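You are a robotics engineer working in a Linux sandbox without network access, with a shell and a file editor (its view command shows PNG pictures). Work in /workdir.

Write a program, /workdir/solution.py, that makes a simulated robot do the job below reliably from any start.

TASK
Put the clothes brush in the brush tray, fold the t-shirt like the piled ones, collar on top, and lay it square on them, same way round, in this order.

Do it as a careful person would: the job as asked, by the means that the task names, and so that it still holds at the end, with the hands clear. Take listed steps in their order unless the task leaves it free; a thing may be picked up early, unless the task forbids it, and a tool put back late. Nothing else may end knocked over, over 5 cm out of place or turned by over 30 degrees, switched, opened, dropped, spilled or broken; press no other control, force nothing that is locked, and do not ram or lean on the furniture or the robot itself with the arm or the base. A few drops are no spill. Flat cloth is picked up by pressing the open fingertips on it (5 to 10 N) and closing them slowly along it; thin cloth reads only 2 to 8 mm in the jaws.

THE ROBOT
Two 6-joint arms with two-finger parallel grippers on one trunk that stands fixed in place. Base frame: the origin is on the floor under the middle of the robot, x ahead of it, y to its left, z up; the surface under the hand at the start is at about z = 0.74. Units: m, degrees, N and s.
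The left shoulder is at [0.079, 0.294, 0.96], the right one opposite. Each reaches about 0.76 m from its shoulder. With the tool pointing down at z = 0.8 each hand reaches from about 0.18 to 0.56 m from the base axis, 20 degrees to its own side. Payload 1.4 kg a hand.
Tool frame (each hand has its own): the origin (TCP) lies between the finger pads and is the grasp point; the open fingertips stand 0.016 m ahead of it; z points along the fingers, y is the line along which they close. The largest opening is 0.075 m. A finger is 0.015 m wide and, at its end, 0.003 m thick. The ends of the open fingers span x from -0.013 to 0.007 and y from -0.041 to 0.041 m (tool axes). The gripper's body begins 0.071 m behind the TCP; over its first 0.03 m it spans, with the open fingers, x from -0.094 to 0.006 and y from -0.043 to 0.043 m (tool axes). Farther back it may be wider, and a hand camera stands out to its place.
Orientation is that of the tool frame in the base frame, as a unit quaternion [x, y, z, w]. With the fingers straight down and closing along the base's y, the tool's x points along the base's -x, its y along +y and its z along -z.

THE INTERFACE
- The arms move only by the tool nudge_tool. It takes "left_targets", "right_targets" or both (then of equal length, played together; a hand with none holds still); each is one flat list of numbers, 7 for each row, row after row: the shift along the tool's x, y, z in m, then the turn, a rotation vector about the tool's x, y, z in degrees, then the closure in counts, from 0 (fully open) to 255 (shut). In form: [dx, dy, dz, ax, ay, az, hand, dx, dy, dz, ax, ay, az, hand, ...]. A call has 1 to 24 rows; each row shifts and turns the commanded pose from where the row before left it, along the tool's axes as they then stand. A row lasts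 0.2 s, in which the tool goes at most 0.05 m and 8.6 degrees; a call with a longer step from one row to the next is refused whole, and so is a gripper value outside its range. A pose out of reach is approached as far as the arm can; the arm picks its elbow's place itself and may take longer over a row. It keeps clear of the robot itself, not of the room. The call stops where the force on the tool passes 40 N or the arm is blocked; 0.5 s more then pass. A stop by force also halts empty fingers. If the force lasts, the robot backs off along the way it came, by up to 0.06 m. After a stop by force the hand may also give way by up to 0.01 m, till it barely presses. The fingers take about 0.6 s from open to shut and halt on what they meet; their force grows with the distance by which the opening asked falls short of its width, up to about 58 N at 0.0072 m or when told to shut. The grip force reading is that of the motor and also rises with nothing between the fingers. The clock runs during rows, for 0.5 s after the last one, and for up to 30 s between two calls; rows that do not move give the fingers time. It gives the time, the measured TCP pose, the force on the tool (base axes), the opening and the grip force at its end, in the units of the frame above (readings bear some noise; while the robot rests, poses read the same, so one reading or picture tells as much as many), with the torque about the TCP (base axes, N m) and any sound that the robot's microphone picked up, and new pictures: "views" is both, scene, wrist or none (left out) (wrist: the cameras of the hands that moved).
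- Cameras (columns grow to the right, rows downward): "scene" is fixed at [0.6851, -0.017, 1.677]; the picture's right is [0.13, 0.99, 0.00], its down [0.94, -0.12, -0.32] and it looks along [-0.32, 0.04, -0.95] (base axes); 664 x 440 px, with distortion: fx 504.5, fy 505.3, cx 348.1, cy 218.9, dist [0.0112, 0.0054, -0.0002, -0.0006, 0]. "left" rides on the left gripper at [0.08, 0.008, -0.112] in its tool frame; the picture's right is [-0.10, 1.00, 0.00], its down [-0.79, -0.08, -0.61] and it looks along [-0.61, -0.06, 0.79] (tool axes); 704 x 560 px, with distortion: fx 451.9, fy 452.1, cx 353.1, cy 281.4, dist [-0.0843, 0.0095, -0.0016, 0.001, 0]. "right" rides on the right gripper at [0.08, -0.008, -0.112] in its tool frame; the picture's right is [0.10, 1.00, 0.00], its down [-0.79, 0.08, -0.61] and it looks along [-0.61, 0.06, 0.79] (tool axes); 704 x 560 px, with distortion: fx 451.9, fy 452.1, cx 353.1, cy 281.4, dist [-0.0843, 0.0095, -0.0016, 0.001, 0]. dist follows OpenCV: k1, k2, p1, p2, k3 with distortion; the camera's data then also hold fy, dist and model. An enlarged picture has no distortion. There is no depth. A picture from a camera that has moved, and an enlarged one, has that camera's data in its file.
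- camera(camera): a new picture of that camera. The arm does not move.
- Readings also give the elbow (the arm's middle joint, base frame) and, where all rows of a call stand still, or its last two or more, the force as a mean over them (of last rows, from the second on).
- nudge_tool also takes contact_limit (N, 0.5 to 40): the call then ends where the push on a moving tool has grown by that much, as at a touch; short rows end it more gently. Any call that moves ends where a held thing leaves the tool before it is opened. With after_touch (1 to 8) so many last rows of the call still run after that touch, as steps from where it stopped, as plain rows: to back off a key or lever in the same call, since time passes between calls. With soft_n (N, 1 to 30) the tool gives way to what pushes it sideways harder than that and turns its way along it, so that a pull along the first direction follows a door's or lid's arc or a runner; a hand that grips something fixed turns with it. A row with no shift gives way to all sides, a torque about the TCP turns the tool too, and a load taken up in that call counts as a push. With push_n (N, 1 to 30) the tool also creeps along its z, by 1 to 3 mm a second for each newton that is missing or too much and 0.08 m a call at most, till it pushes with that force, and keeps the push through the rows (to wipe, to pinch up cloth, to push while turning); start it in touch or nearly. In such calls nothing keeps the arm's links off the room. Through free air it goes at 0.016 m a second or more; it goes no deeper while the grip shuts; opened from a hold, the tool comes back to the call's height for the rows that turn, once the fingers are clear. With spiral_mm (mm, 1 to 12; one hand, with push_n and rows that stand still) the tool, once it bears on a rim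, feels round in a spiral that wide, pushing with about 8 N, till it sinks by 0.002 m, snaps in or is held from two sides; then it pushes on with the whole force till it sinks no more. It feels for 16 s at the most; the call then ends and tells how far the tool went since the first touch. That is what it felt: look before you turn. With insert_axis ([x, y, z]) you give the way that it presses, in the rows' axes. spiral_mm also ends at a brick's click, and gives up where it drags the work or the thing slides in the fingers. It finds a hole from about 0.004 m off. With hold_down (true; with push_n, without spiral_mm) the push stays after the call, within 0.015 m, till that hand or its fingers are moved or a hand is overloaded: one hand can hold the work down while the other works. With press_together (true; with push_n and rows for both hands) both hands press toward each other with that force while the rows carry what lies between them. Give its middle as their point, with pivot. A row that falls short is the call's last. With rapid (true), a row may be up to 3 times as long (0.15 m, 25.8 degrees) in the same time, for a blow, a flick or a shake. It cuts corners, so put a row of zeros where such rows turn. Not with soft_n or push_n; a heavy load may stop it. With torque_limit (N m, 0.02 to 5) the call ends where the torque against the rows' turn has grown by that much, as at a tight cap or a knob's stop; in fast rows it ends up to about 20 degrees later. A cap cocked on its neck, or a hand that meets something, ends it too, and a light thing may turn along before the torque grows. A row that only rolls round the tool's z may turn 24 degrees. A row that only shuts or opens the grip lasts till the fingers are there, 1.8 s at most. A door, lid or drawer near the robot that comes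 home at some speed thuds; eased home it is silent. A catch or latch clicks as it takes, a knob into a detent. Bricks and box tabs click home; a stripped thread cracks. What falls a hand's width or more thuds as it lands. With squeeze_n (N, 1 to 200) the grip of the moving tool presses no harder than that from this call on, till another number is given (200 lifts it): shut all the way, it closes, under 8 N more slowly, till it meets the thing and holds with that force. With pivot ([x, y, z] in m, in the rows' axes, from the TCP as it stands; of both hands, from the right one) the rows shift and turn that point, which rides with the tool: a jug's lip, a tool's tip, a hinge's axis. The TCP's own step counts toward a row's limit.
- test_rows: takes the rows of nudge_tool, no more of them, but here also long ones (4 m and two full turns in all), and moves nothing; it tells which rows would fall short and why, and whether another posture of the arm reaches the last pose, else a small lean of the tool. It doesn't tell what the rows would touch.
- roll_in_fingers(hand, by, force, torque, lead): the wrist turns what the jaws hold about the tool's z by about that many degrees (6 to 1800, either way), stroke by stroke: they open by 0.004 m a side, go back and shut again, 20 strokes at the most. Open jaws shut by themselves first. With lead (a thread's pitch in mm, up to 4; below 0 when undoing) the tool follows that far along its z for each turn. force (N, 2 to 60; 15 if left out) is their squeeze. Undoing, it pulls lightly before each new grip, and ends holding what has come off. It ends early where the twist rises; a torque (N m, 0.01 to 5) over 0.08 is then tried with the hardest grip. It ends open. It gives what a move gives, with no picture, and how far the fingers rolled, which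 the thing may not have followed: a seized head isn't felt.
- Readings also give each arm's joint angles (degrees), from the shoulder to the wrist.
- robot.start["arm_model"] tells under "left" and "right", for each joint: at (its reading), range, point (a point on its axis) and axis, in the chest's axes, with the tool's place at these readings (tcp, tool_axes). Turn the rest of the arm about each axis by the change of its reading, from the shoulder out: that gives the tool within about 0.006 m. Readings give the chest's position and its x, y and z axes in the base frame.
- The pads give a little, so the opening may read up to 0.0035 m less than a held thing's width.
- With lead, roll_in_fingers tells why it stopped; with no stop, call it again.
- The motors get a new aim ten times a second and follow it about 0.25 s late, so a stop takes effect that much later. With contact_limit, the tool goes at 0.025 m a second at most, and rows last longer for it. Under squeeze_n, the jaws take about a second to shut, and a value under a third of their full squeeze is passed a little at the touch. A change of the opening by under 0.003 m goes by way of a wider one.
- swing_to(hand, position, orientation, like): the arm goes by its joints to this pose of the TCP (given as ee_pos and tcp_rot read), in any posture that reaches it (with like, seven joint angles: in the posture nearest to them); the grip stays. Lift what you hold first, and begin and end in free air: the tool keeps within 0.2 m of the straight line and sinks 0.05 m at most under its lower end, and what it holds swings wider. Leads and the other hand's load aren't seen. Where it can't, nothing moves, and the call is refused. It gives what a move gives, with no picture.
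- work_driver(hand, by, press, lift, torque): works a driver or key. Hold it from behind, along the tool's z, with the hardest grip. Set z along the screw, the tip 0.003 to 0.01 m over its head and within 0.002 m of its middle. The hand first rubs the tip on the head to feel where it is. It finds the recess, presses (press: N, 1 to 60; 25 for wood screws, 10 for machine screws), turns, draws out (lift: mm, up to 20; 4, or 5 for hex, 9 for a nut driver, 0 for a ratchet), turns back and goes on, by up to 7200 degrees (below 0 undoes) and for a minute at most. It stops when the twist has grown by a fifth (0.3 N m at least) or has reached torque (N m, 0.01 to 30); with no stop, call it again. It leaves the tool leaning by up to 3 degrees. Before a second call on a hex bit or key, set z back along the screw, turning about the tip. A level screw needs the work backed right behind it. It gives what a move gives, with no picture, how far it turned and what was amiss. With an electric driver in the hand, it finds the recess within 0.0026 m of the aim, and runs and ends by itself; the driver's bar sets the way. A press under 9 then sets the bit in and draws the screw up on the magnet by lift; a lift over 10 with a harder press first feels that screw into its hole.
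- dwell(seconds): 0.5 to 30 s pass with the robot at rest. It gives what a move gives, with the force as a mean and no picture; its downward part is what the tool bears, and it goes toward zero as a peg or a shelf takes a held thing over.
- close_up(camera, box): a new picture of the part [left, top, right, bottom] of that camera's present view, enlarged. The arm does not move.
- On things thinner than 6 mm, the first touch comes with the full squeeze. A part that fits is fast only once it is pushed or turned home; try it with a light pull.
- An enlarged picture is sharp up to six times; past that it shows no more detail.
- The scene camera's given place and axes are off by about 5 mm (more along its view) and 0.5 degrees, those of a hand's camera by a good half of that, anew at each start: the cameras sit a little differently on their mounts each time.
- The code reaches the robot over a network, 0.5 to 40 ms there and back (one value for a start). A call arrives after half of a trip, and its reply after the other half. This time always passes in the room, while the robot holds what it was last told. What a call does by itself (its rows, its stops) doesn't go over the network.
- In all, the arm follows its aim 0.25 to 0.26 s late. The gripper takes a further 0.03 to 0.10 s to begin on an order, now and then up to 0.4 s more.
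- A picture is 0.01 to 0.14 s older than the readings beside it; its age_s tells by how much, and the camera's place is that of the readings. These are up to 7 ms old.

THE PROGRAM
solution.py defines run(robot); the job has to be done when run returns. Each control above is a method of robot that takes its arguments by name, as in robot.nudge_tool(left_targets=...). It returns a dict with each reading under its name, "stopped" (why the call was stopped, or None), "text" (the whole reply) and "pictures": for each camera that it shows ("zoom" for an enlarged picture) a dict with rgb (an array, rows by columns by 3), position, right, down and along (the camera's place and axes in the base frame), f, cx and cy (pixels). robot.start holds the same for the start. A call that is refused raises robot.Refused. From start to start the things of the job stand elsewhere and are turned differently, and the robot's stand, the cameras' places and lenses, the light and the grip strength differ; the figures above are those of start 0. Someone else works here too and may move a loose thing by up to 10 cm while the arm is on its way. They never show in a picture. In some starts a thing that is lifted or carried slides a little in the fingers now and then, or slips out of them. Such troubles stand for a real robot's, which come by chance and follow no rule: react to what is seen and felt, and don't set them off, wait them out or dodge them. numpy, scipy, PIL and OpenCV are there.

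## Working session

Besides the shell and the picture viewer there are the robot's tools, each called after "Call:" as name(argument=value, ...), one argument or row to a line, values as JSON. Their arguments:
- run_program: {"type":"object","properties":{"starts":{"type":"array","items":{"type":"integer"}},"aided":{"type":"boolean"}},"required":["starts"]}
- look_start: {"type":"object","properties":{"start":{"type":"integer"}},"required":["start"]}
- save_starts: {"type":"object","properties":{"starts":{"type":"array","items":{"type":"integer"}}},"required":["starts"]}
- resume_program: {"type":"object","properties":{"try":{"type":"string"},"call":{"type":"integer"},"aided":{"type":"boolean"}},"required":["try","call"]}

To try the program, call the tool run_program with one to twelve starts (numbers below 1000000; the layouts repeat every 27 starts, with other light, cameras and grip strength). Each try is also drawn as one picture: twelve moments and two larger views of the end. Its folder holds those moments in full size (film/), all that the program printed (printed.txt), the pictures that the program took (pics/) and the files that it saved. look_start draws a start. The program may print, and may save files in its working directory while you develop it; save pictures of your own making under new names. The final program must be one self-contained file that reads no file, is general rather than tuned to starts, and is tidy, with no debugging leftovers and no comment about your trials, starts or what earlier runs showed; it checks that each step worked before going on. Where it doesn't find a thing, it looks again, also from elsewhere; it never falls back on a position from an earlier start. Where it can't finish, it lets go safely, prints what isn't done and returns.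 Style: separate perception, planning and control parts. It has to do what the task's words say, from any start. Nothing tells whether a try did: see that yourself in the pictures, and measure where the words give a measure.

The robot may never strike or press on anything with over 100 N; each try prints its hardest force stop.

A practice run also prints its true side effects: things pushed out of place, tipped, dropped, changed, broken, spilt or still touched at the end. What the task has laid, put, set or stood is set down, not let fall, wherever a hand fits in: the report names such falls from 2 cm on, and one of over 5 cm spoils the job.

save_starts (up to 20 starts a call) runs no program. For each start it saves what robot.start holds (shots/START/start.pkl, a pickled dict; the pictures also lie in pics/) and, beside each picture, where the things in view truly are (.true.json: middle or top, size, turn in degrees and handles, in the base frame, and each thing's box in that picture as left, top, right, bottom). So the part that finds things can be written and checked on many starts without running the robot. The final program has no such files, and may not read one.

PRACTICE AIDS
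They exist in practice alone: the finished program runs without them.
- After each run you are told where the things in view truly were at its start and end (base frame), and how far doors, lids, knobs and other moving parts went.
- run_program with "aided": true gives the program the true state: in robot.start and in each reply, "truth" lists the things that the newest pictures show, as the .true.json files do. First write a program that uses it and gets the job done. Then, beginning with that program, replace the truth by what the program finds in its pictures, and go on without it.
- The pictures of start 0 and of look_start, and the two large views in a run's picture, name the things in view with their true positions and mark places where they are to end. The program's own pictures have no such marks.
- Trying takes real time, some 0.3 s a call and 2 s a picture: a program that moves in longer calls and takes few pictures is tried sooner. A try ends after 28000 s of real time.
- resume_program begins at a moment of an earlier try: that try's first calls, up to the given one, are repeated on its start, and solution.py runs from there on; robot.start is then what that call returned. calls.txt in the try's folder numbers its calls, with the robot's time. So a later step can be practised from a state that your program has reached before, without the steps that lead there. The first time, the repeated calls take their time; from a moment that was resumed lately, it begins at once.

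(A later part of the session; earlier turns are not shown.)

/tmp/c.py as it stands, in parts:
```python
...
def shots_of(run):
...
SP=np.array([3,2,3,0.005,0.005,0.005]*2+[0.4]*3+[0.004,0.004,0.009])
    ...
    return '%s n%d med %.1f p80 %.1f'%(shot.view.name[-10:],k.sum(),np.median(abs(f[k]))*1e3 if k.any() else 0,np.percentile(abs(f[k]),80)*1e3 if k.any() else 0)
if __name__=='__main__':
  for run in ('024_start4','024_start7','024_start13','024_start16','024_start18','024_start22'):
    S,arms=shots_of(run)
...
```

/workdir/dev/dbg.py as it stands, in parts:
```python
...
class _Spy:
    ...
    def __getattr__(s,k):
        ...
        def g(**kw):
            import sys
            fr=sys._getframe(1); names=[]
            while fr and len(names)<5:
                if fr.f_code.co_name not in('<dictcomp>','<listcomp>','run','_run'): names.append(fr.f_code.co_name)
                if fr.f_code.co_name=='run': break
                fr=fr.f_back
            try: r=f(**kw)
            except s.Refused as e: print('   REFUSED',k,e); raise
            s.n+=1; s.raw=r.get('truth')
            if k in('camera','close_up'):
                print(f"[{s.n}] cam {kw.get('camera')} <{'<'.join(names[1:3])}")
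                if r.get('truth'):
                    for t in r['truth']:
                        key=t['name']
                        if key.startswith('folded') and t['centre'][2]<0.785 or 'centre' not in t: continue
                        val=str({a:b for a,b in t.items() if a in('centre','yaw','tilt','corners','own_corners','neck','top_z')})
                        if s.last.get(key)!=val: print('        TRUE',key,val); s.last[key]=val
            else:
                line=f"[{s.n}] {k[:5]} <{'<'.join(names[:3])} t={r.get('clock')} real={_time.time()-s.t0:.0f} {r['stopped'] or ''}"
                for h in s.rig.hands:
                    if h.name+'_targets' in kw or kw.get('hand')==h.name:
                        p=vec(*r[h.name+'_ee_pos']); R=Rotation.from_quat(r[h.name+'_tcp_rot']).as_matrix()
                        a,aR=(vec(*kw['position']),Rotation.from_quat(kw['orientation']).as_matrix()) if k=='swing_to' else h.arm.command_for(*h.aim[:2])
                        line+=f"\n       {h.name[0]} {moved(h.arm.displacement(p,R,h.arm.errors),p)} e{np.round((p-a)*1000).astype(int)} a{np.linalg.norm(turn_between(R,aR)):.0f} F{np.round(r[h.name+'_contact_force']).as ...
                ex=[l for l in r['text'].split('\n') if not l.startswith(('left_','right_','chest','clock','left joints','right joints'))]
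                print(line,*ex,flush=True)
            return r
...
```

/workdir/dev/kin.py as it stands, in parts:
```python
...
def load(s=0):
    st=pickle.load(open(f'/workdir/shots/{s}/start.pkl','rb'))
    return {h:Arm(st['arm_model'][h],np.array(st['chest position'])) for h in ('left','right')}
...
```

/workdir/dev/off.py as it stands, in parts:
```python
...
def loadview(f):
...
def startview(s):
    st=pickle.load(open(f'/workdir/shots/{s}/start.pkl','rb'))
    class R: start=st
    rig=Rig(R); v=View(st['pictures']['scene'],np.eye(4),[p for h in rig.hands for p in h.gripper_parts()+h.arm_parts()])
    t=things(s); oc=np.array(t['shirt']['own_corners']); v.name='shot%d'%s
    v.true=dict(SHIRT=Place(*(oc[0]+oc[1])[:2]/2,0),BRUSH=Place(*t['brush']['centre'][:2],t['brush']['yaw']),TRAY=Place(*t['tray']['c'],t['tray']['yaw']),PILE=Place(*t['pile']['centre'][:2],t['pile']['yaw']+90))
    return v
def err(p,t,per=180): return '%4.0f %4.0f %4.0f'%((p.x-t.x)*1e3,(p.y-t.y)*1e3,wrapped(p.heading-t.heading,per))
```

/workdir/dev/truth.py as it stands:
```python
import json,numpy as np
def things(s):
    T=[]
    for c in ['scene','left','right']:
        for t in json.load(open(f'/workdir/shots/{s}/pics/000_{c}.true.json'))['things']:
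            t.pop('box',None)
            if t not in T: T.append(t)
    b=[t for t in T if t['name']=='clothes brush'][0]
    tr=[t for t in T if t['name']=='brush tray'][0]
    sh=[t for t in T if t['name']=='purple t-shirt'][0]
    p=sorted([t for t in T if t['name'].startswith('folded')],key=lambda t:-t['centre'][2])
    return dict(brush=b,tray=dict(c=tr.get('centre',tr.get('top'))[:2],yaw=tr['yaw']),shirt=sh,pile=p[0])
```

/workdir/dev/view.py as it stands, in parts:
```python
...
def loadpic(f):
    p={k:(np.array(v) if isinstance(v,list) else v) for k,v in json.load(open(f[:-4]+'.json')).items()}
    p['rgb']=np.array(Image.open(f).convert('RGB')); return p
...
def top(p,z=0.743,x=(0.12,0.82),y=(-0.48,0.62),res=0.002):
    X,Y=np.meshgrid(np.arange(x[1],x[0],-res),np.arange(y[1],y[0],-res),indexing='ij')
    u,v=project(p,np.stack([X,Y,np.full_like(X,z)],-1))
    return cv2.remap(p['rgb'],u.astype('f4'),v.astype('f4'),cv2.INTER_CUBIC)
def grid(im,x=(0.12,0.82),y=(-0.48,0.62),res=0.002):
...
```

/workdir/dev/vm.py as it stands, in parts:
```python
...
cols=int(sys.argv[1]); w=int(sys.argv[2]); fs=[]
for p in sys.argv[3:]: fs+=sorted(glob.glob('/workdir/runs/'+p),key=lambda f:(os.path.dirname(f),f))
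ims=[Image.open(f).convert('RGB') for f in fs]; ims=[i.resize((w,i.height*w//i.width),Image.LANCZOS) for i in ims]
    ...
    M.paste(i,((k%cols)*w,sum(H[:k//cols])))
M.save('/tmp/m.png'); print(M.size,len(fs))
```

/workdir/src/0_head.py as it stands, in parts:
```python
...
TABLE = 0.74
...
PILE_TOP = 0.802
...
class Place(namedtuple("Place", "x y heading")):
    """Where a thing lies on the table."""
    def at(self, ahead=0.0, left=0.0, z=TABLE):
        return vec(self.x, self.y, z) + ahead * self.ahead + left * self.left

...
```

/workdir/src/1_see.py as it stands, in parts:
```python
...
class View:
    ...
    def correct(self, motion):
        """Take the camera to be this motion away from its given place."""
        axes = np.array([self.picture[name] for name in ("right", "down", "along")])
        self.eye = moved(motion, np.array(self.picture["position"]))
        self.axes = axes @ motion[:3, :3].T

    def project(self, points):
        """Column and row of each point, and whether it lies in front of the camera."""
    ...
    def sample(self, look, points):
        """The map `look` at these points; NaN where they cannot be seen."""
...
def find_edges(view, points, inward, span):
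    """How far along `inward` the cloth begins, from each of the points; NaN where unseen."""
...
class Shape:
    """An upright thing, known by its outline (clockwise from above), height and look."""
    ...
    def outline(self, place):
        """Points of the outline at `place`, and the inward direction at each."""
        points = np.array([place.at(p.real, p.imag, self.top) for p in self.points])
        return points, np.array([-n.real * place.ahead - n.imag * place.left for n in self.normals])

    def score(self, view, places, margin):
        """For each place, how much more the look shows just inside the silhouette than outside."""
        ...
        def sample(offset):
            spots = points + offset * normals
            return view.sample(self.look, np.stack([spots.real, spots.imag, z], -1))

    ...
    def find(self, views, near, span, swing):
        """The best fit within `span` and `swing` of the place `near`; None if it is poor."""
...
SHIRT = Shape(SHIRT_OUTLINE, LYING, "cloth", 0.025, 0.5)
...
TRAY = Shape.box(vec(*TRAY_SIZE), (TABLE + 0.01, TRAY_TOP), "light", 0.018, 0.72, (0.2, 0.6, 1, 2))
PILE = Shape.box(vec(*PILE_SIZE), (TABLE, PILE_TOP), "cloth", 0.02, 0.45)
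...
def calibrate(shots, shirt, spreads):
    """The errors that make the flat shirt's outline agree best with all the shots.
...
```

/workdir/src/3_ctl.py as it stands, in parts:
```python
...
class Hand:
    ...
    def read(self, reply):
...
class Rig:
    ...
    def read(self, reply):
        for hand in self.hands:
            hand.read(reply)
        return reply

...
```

```bash
cd /workdir; cat > /tmp/p.py <<'E'
exec(open('/tmp/c.py').read().split("if __name__")[0])
ims=[]
for run in ('024_start4','024_start7','024_start13','024_start16','024_start18','024_start22'):
    S,arms=shots_of(run)
    sc=[s for s in S if s.view.cam=='scene'][:1]; L=[s for s in S if s.view.cam=='left']; R=[s for s in S if s.view.cam=='right']
    v=sc[0].view; e=calibrate(sc+L+R,SHIRT.find([v],Place(0.25,0.2,0),0.15,30),SP); v.correct(sc[0].correction(e))
    t=v.true['PILE']; PILE.contrast=0.2; p=PILE.find([v],Place(0.38,-0.24,0),0.18,30); print(run,t,err(p,t),PILE.score(v,np.array([p]),0.007))
    c,r,_=v.project(t.at(z=0.78)); K=3; x0,y0=int(c)-90,int(r)-80
    im=cv2.copyMakeBorder(v.picture['rgb'],100,100,100,100,0)[y0+100:y0+260,x0+100:x0+280]; im=cv2.resize(im,None,fx=K,fy=K,interpolation=cv2.INTER_CUBIC)
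    for z,col in ((PILE_TOP,(0,255,0)),(TABLE,(255,255,0))):
        for a,b in itertools.product((-1,1),(-1,1)):
            c,r,_=v.project(t.at(a*0.122,b*0.1075,z)); cv2.circle(im,(int((c-x0+.5)*K),int((r-y0+.5)*K)),2,col,-1)
    ims.append(im)
cv2.imwrite('/tmp/m.png',np.vstack([np.hstack(ims[:3]),np.hstack(ims[3:])])[...,::-1])
print(things(4)['pile'])
E
python3 /tmp/p.py
```

```text
024_start4 (0.378 -0.247 0.0)  -10   -9    5 [0.533]
024_start7 (0.383 -0.240 2.0)  -15   17   -4 [0.416]
024_start13 (0.327 -0.315 1.0)  -16    9   -2 [0.46]
024_start16 (0.331 -0.314 2.0)  -13    6   -2 [0.434]
024_start18 (0.333 -0.228 -1.0)    1   -5    6 [0.568]
024_start22 (0.334 -0.216 0.0)  -12   16   -3 [0.441]
{'name': 'folded purple t-shirt', 'centre': [0.378, -0.247, 0.792], 'size': [0.215, 0.244, 0.021], 'yaw': -90.0, 'tilt': 0, 'foot_top_z': [0.781, 0.802]}
```

View /tmp/m.png

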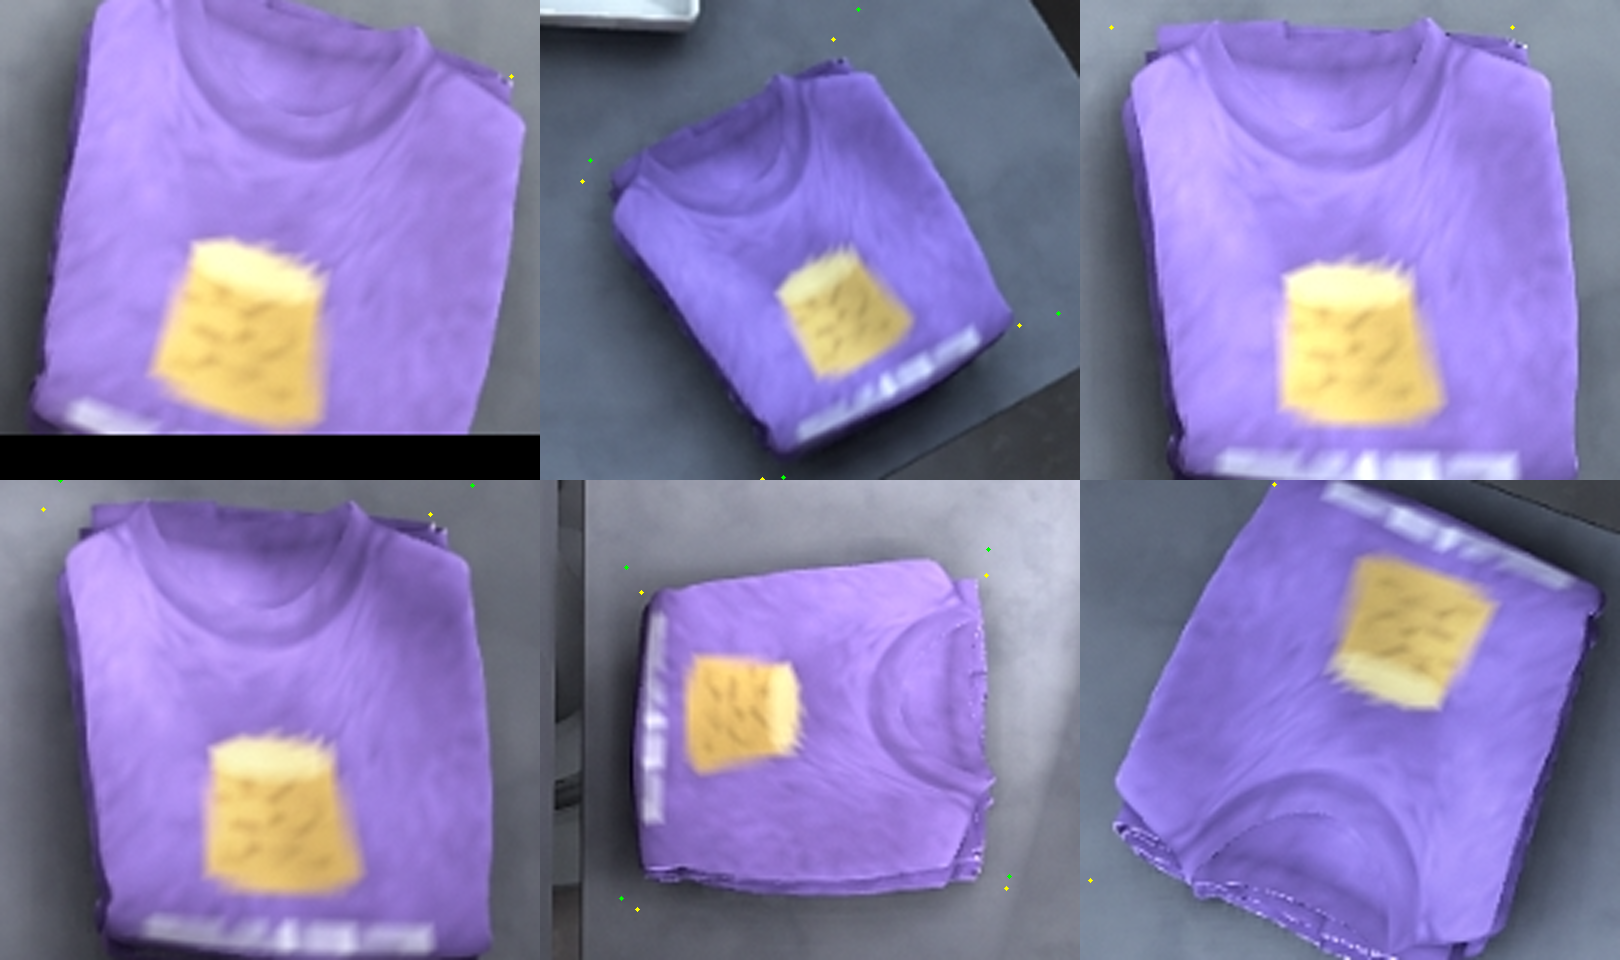

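```bash
cd /workdir; cat > /tmp/p.py <<'E'
exec(open('/tmp/c.py').read().split("if __name__")[0])
import warnings; warnings.simplefilter('ignore')
V=[]
for run in ('024_start4','024_start7','024_start13','024_start16','024_start18','024_start22'):
    S,arms=shots_of(run)
    sc=[s for s in S if s.view.cam=='scene'][:1]; L=[s for s in S if s.view.cam=='left']; R=[s for s in S if s.view.cam=='right']
    v=sc[0].view; e=calibrate(sc+L+R,SHIRT.find([v],Place(0.25,0.2,0),0.15,30),SP); v.correct(sc[0].correction(e)); V.append(v)
    t=v.true['PILE']; print(run,'eye',v.eye[:2]-t[:2])
    z=0.795
    us=np.array([-0.11,-0.08,-0.04,0,0.04,0.07,0.085,0.10,0.11])
    for s in (1,-1):
        f=find_edges(v,np.array([t.at(u,s*0.1,z) for u in us]),-s*t.left,0.03); print('   side',s,np.round((0.1-f)*1e3))
    vs=np.array([-0.08,-0.06,-0.03,0,0.03,0.06,0.08])
    for s in (1,-1):
        f=find_edges(v,np.array([t.at(s*0.12,w,z) for w in vs]),-s*t.ahead,0.03); print('   end',s,np.round((0.12-f)*1e3))
pickle.dump([(v.name,v.eye,v.axes) for v in V],open('/tmp/eyes.pkl','wb'))
E
python3 /tmp/p.py
```

```text
024_start4 eye [-0.149  0.174]
   side 1 [ 94.  96. 102. 105. 109. 110. 107.  94.  93.]
   side -1 [ nan  nan 100. 103. 103. 101. 100.  92.  nan]
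   end 1 [107. 109. 111. 111. 114. 115. 112.]
   end -1 [nan nan nan nan nan 96. nan]
024_start7 eye [-0.037  0.297]
   side 1 [105. 109. 113. 116. 120. 122. 114. 105.  99.]
   side -1 [83. 89. 94. 96. 95. 95. 90. 81. nan]
   end 1 [100. 104. 112. 107. 109. 112. 111.]
   end -1 [115. 119. 123. 126. 125. 123. 120.]
024_start13 eye [-0.145  0.251]
   side 1 [ 97.  99. 104. 107. 110. 110. 104.  94.  nan]
   side -1 [ 91.  95. 102. 102. 103. 102.  96.  85.  nan]
   end 1 [102. 103. 106. 106. 109. 109. 108.]
   end -1 [119. 123. 129. 131. 129. 125. 123.]
024_start16 eye [-0.135  0.253]
   side 1 [ 96.  98. 102. 105. 109. 111. 105.  91.  89.]
   side -1 [ 91.  96. 102. 105. 104. 104. 101.  92.  nan]
   end 1 [105. 106. 109. 110. 115. 114. 112.]
   end -1 [116. 119. 125. 125. 125. 122. 119.]
024_start18 eye [ 0.069 -0.253]
   side 1 [ 84.  97. 101. 103. 105. 106. 103.  89.  89.]
   side -1 [ 93. 100. 110. 114. 114. 112. 109. 108.  74.]
   end 1 [109. 114. 112. 114. 116. 116. 115.]
   end -1 [114. 118. 121. 121. 117. 114. 112.]
024_start22 eye [0.237 0.277]
   side 1 [ 98. 105. 107. 110. 115. 120. 114. 106. 100.]
   side -1 [88. 90. 96. 97. 98. 96. 89. 85. nan]
   end 1 [102. 111. 118. 114. 118. 121. 121.]
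   end -1 [116. 119. 121. 120. 119. 117. 114.]
```

```bash
cd /workdir; cat > /tmp/p2.py <<'E'
exec(open('/workdir/dev/off.py').read())
def mirrored(half): return half + [(a,-l) for a,l in half[-2::-1]]
H=[(-0.122,0),(-0.117,0.09),(-0.04,0.101),(0.07,0.106),(0.111,0.088),(0.111,0)]
E={n:(e,a) for n,e,a in pickle.load(open('/tmp/eyes.pkl','rb'))}
for hs in ((TABLE+0.008,0.795),(TABLE+0.015,0.795)):
  P=Shape(mirrored(H),hs,'cloth',0.02,0.3)
  for n,(e,a) in E.items():
    v=loadview('/workdir/runs/'+n+'.pkl'); v.eye,v.axes=e,a; t=v.true['PILE']
    p=P.find([v],Place(0.38,-0.24,0),0.18,30); print(n,err(p,t),np.round(P.score(v,np.array([p]),0.007),2))
out=[]
for s in range(27):
    v=startview(s); t=v.true['PILE']; p=P.find([v],Place(0.38,-0.24,0),0.18,30); out.append('%d: %s %.2f'%(s,err(p,t),P.score(v,np.array([p]),0.007)[0]) if p else '%d None'%s)
for i in range(0,27,3): print(' | '.join(out[i:i+3]))
E
python3 /tmp/p2.py
```

```text
024_start4/v003_scene    2   -0    0 [0.98]
024_start7/v003_scene   -3    6    0 [0.96]
024_start13/v003_scene   -4    0    0 [0.94]
024_start16/v003_scene   -0   -3    0 [0.94]
024_start18/v003_scene    2   -2   -1 [0.94]
024_start22/v003_scene    1    4    0 [0.94]
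024_start4/v003_scene    2   -0    0 [0.98]
024_start7/v003_scene   -2    6    0 [0.96]
024_start13/v003_scene   -3   -1    1 [0.94]
024_start16/v003_scene   -0   -2    0 [0.95]
024_start18/v003_scene    2   -3   -1 [0.92]
024_start22/v003_scene    0    4    0 [0.94]
0:    5    3    1 0.88 | 1:    2   -3    1 0.72 | 2:    7   -6   -2 0.83
3:    9    7   -3 0.84 | 4:   13   -6    0 0.37 | 5:    9    4    1 0.84
6:   17   -1    0 0.85 | 7:    5    6   -1 0.70 | 8:    9   -7   -2 0.87
9:    3    4   -3 0.31 | 10:    3   -6   -0 0.80 | 11:   -2   -5   -1 0.60
12:    7   -3   -0 0.87 | 13 None | 14:    3   -5    1 0.81
15:   -2    4   -2 0.76 | 16:   -1   -9    1 0.34 | 17:   -3   -0   -1 0.88
18:    2    1   -2 0.67 | 19:    2   -4    0 0.90 | 20:    4   -3    2 0.89
21 None | 22:   -5    7    0 0.95 | 23:   -9   -6    1 0.80
24:   -4    1   -1 0.47 | 25:   10   -1   -0 0.97 | 26:    5   10    1 0.96
```

```bash
cd /workdir; ls runs/009_start0/pics runs/013_start0/pics runs/018_start0/pics runs/019_start0/pics runs/020_start0/pics | grep -v json | tr '\n' ' '; cat > /tmp/t.py <<'E'
import sys; sys.path.insert(0,'/workdir/dev')
from view import *
fs=[]
for r,k in (('009',[1,3,4]),('013',[-2,-1]),('018',[-1]),('019',[-1]),('020',[0])):
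    f=sorted(glob.glob(f'/workdir/runs/{r}_start0/pics/*scene.png')); print(r,[x[-13:] for x in f])
    fs+=[f[i] for i in k if i<len(f)]
X=(0.15,0.8);Y=(-0.08,0.56)
ims=[grid(top(loadpic(f),x=X,y=Y,res=0.0016),x=X,y=Y,res=0.0016) for f in fs]
while len(ims)%4: ims.append(ims[0]*0)
Image.fromarray(np.vstack([np.hstack(ims[i:i+4]) for i in range(0,len(ims),4)])).save('/tmp/m.png')
E
python3 /tmp/t.py; grep -h SHIRT runs/009_start0/printed.txt | tail -1;  grep -h SHIRT runs/020_start0/printed.txt | tail -1
```

```text
runs/009_start0/pics: 017_scene.png 018_left.png 019_left.png 021_scene.png 026_scene.png 027_left.png 028_left.png 030_scene.png 035_scene.png  runs/013_start0/pics: 037_scene.png 039_left.png 040_left.png 042_left.png 046_scene.png 047_zoom.png 049_left.png 050_left.png 052_left.png 056_scene.png 057_zoom.png  runs/018_start0/pics: 058_scene.png 061_left.png 061_right.png 063_left.png 063_right.png 064_left.png 064_right.png 064_scene.png 065_left.png 065_right.png 065_scene.png 068_scene.png 069_zoom.png 070_left.png  runs/019_start0/pics: 073_left.png 074_scene.png 076_left.png 079_right.png 082_right.png 084_scene.png 085_zoom.png 086_right.png  runs/020_start0/pics: 086_scene.png 089_left.png 089_right.png 090_left.png 090_right.png 092_left.png 092_right.png 092_scene.png 093_left.png 093_right.png 093_scene.png 094_left.png 094_right.png 094_scene.png 098_scene.png 099_zoom.png 100_left.png 009 ['017_scene.png', '021_scene.png', '026_scene.png', '030_scene.png', '035_scene.png']
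013 ['037_scene.png', '046_scene.png', '056_scene.png']
018 ['058_scene.png', '064_scene.png', '065_scene.png', '068_scene.png']
019 ['074_scene.png', '084_scene.png']
020 ['086_scene.png', '092_scene.png', '093_scene.png', '094_scene.png', '098_scene.png']
   SHIRT {'centre': [0.474, 0.232, 0.748], 'corners': [[0.685, 0.332, 0.747], [0.264, 0.396, 0.742], [0.22, 0.108, 0.751], [0.693, 0.151, 0.744]], 'top_z': 0.776, 'own_corners': [[0.221, 0.121, 0.747], [0.264, 0.396, 0.742], [0.613, 0.188, 0.763], [0.592, 0.284, 0.76]], 'lies_open': 0.56, 'neck': [0.693, 0.237, 0.742]}
   SHIRT {'centre': [0.304, -0.211, 0.814], 'corners': [[0.204, -0.106, 0.817], [0.196, -0.304, 0.821], [0.42, -0.325, 0.811], [0.439, -0.138, 0.807]], 'top_z': 0.843, 'own_corners': [[0.398, -0.156, 0.811], [0.411, -0.288, 0.809], [0.355, -0.169, 0.816], [0.337, -0.266, 0.816]], 'lies_open': 0.29, 'neck': [0.434, -0.233, 0.804]}
```

View /tmp/m.png

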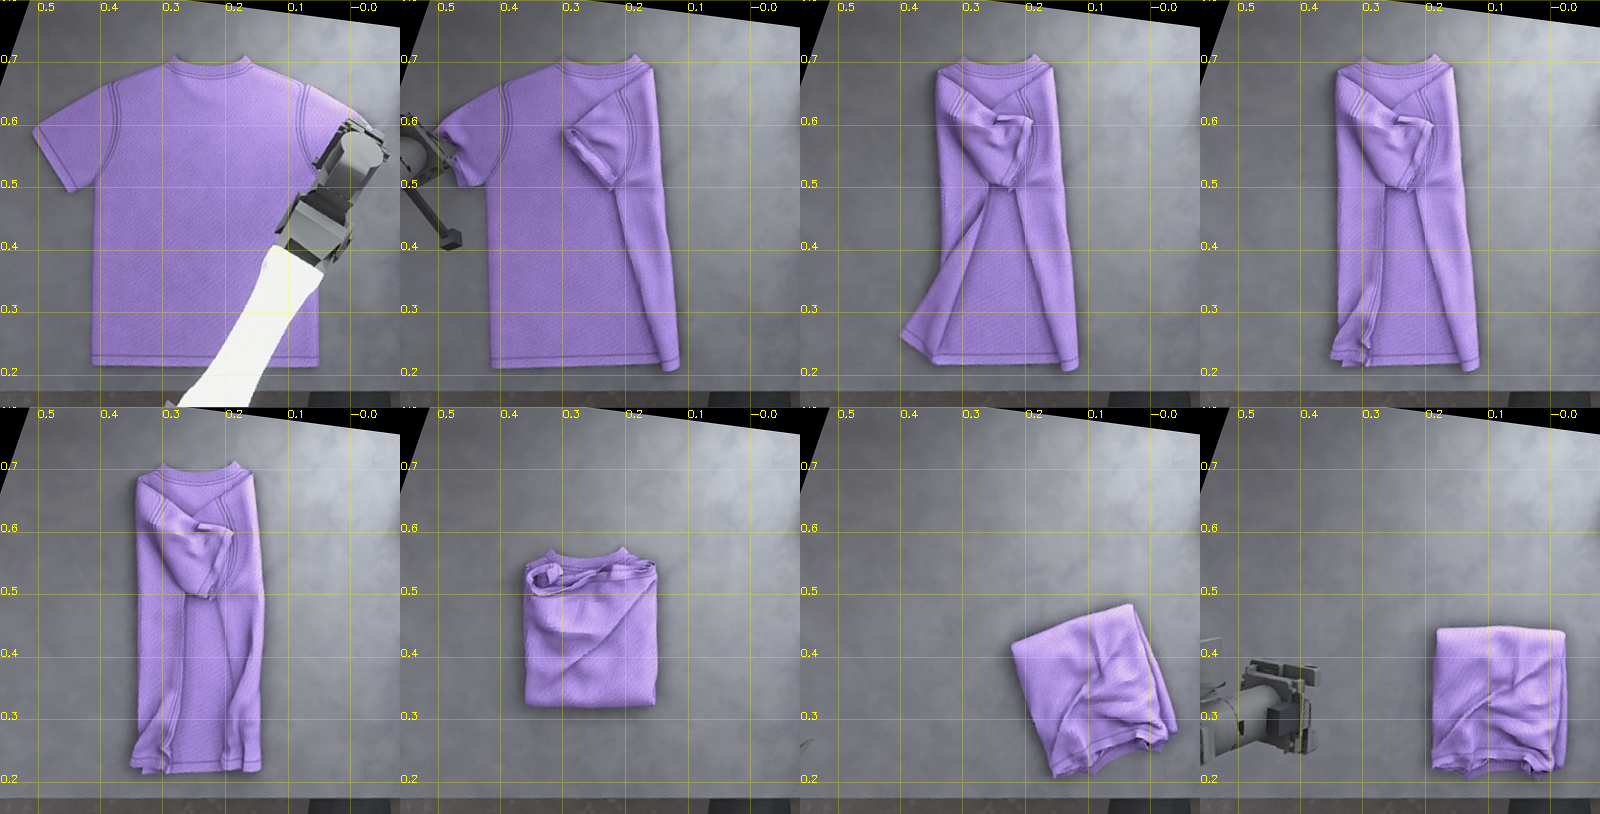

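```bash
cd /workdir; cat > /tmp/t.py <<'E'
exec(open('/workdir/dev/off.py').read())
import re
for run in sorted(glob.glob('/workdir/runs/02[23]_*')):
    txt=open(run+'/printed.txt').read()
    ns=[(int(n),c) for n,c in re.findall(r'\[(\d+)\] cam (\w+) <brush_to_tray',txt)]
    out=[]
    for n,c in ns[:3]:
        v=loadview(f'{run}/v{n:03d}_{c}.pkl'); t=v.true['TRAY']
        TRAY.contrast=0; p=TRAY.find([v],t,0.13,40)
        pts,_=TRAY.outline(t); seen=np.isfinite(v.sample('cloth',pts)).mean()
        out.append('%s%d seen %.2f true %.2f best %s %.2f'%(c[0],n,seen,TRAY.score(v,np.array([t]),0.007)[0],err(p,t),TRAY.score(v,np.array([p]),0.007)[0]))
    print(run[-11:],' | '.join(out))
E
python3 /tmp/t.py
```

```text
/022_start1 
/022_start2 
/022_start3 
023_start13 
023_start16 
023_start18 
023_start21 
/023_start4 
/023_start7 
```

```bash
cd /workdir; grep -h "cam " runs/023_start13/printed.txt | head -20; sed -i 's/cam (\\w+) <brush_to_tray/cam (\\w+) <look<brush_to_tray/' /tmp/t.py; python3 /tmp/t.py
```

```text
[3] cam scene <_newlook<locate
[4] cam scene <_newlook<locate
[5] cam scene <_newlook<locate
[6] cam scene <_newlook<locate
[9] cam right <_newlook<sight
[13] cam right <_newlook<sight
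[17] cam scene <_newlook<brush_to_tray
[19] cam scene <_newlook<brush_to_tray
[20] cam right <_newlook<brush_to_tray
[26] cam scene <_newlook<locate
[28] cam right <_newlook<locate
[30] cam scene <_newlook<locate
/022_start1 
/022_start2 
/022_start3 
023_start13 
023_start16 
023_start18 
023_start21 
/023_start4 
/023_start7 
```

```bash
cd /workdir; sed -i 's/<look<brush_to_tray/<_newlook<brush_to_tray/' /tmp/t.py; python3 /tmp/t.py; sed -i "s/'<'.join(names\[1:3\])/'<'.join(names[2:5])/" dev/dbg.py
```

```text
/022_start1 
/022_start2 
/022_start3 
023_start13 s17 seen 0.59 true 0.82 best   -4   -3   -0 0.82 | s19 seen 0.35 true 0.48 best  -12    2   -6 0.50 | r20 seen 0.47 true 0.55 best    8  -21   -2 0.61
023_start16 s17 seen 0.47 true 0.19 best   -0  -12    1 0.69 | s19 seen 0.56 true 0.79 best   -3   -1    0 0.80 | r20 seen 0.62 true 0.17 best  -25  -25   -5 0.56
023_start18 s57 seen 1.00 true 0.81 best    4    7    1 1.00 | s59 seen 0.32 true 0.38 best    4    1   -0 0.42 | r60 seen 0.59 true 0.23 best   10   -7    3 0.67
023_start21 s17 seen 0.62 true 0.83 best   -1   -1   -1 0.84 | s19 seen 1.00 true 0.99 best   -5   -6    1 1.00 | r20 seen 0.59 true 0.27 best   21   -7   -8 0.65
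/023_start4 s17 seen 0.76 true 0.15 best   19   -8    2 1.00 | s19 seen 0.38 true 0.11 best   14    2   -1 0.50 | r20 seen 0.38 true -0.03 best   95   40  -45 0.47
/023_start7 s25 seen 0.29 true 0.35 best    2    3   -1 0.36 | s27 seen 0.62 true 0.45 best    8    8    2 0.88 | r28 seen 0.56 true 0.53 best   18   20   -1 0.59
```

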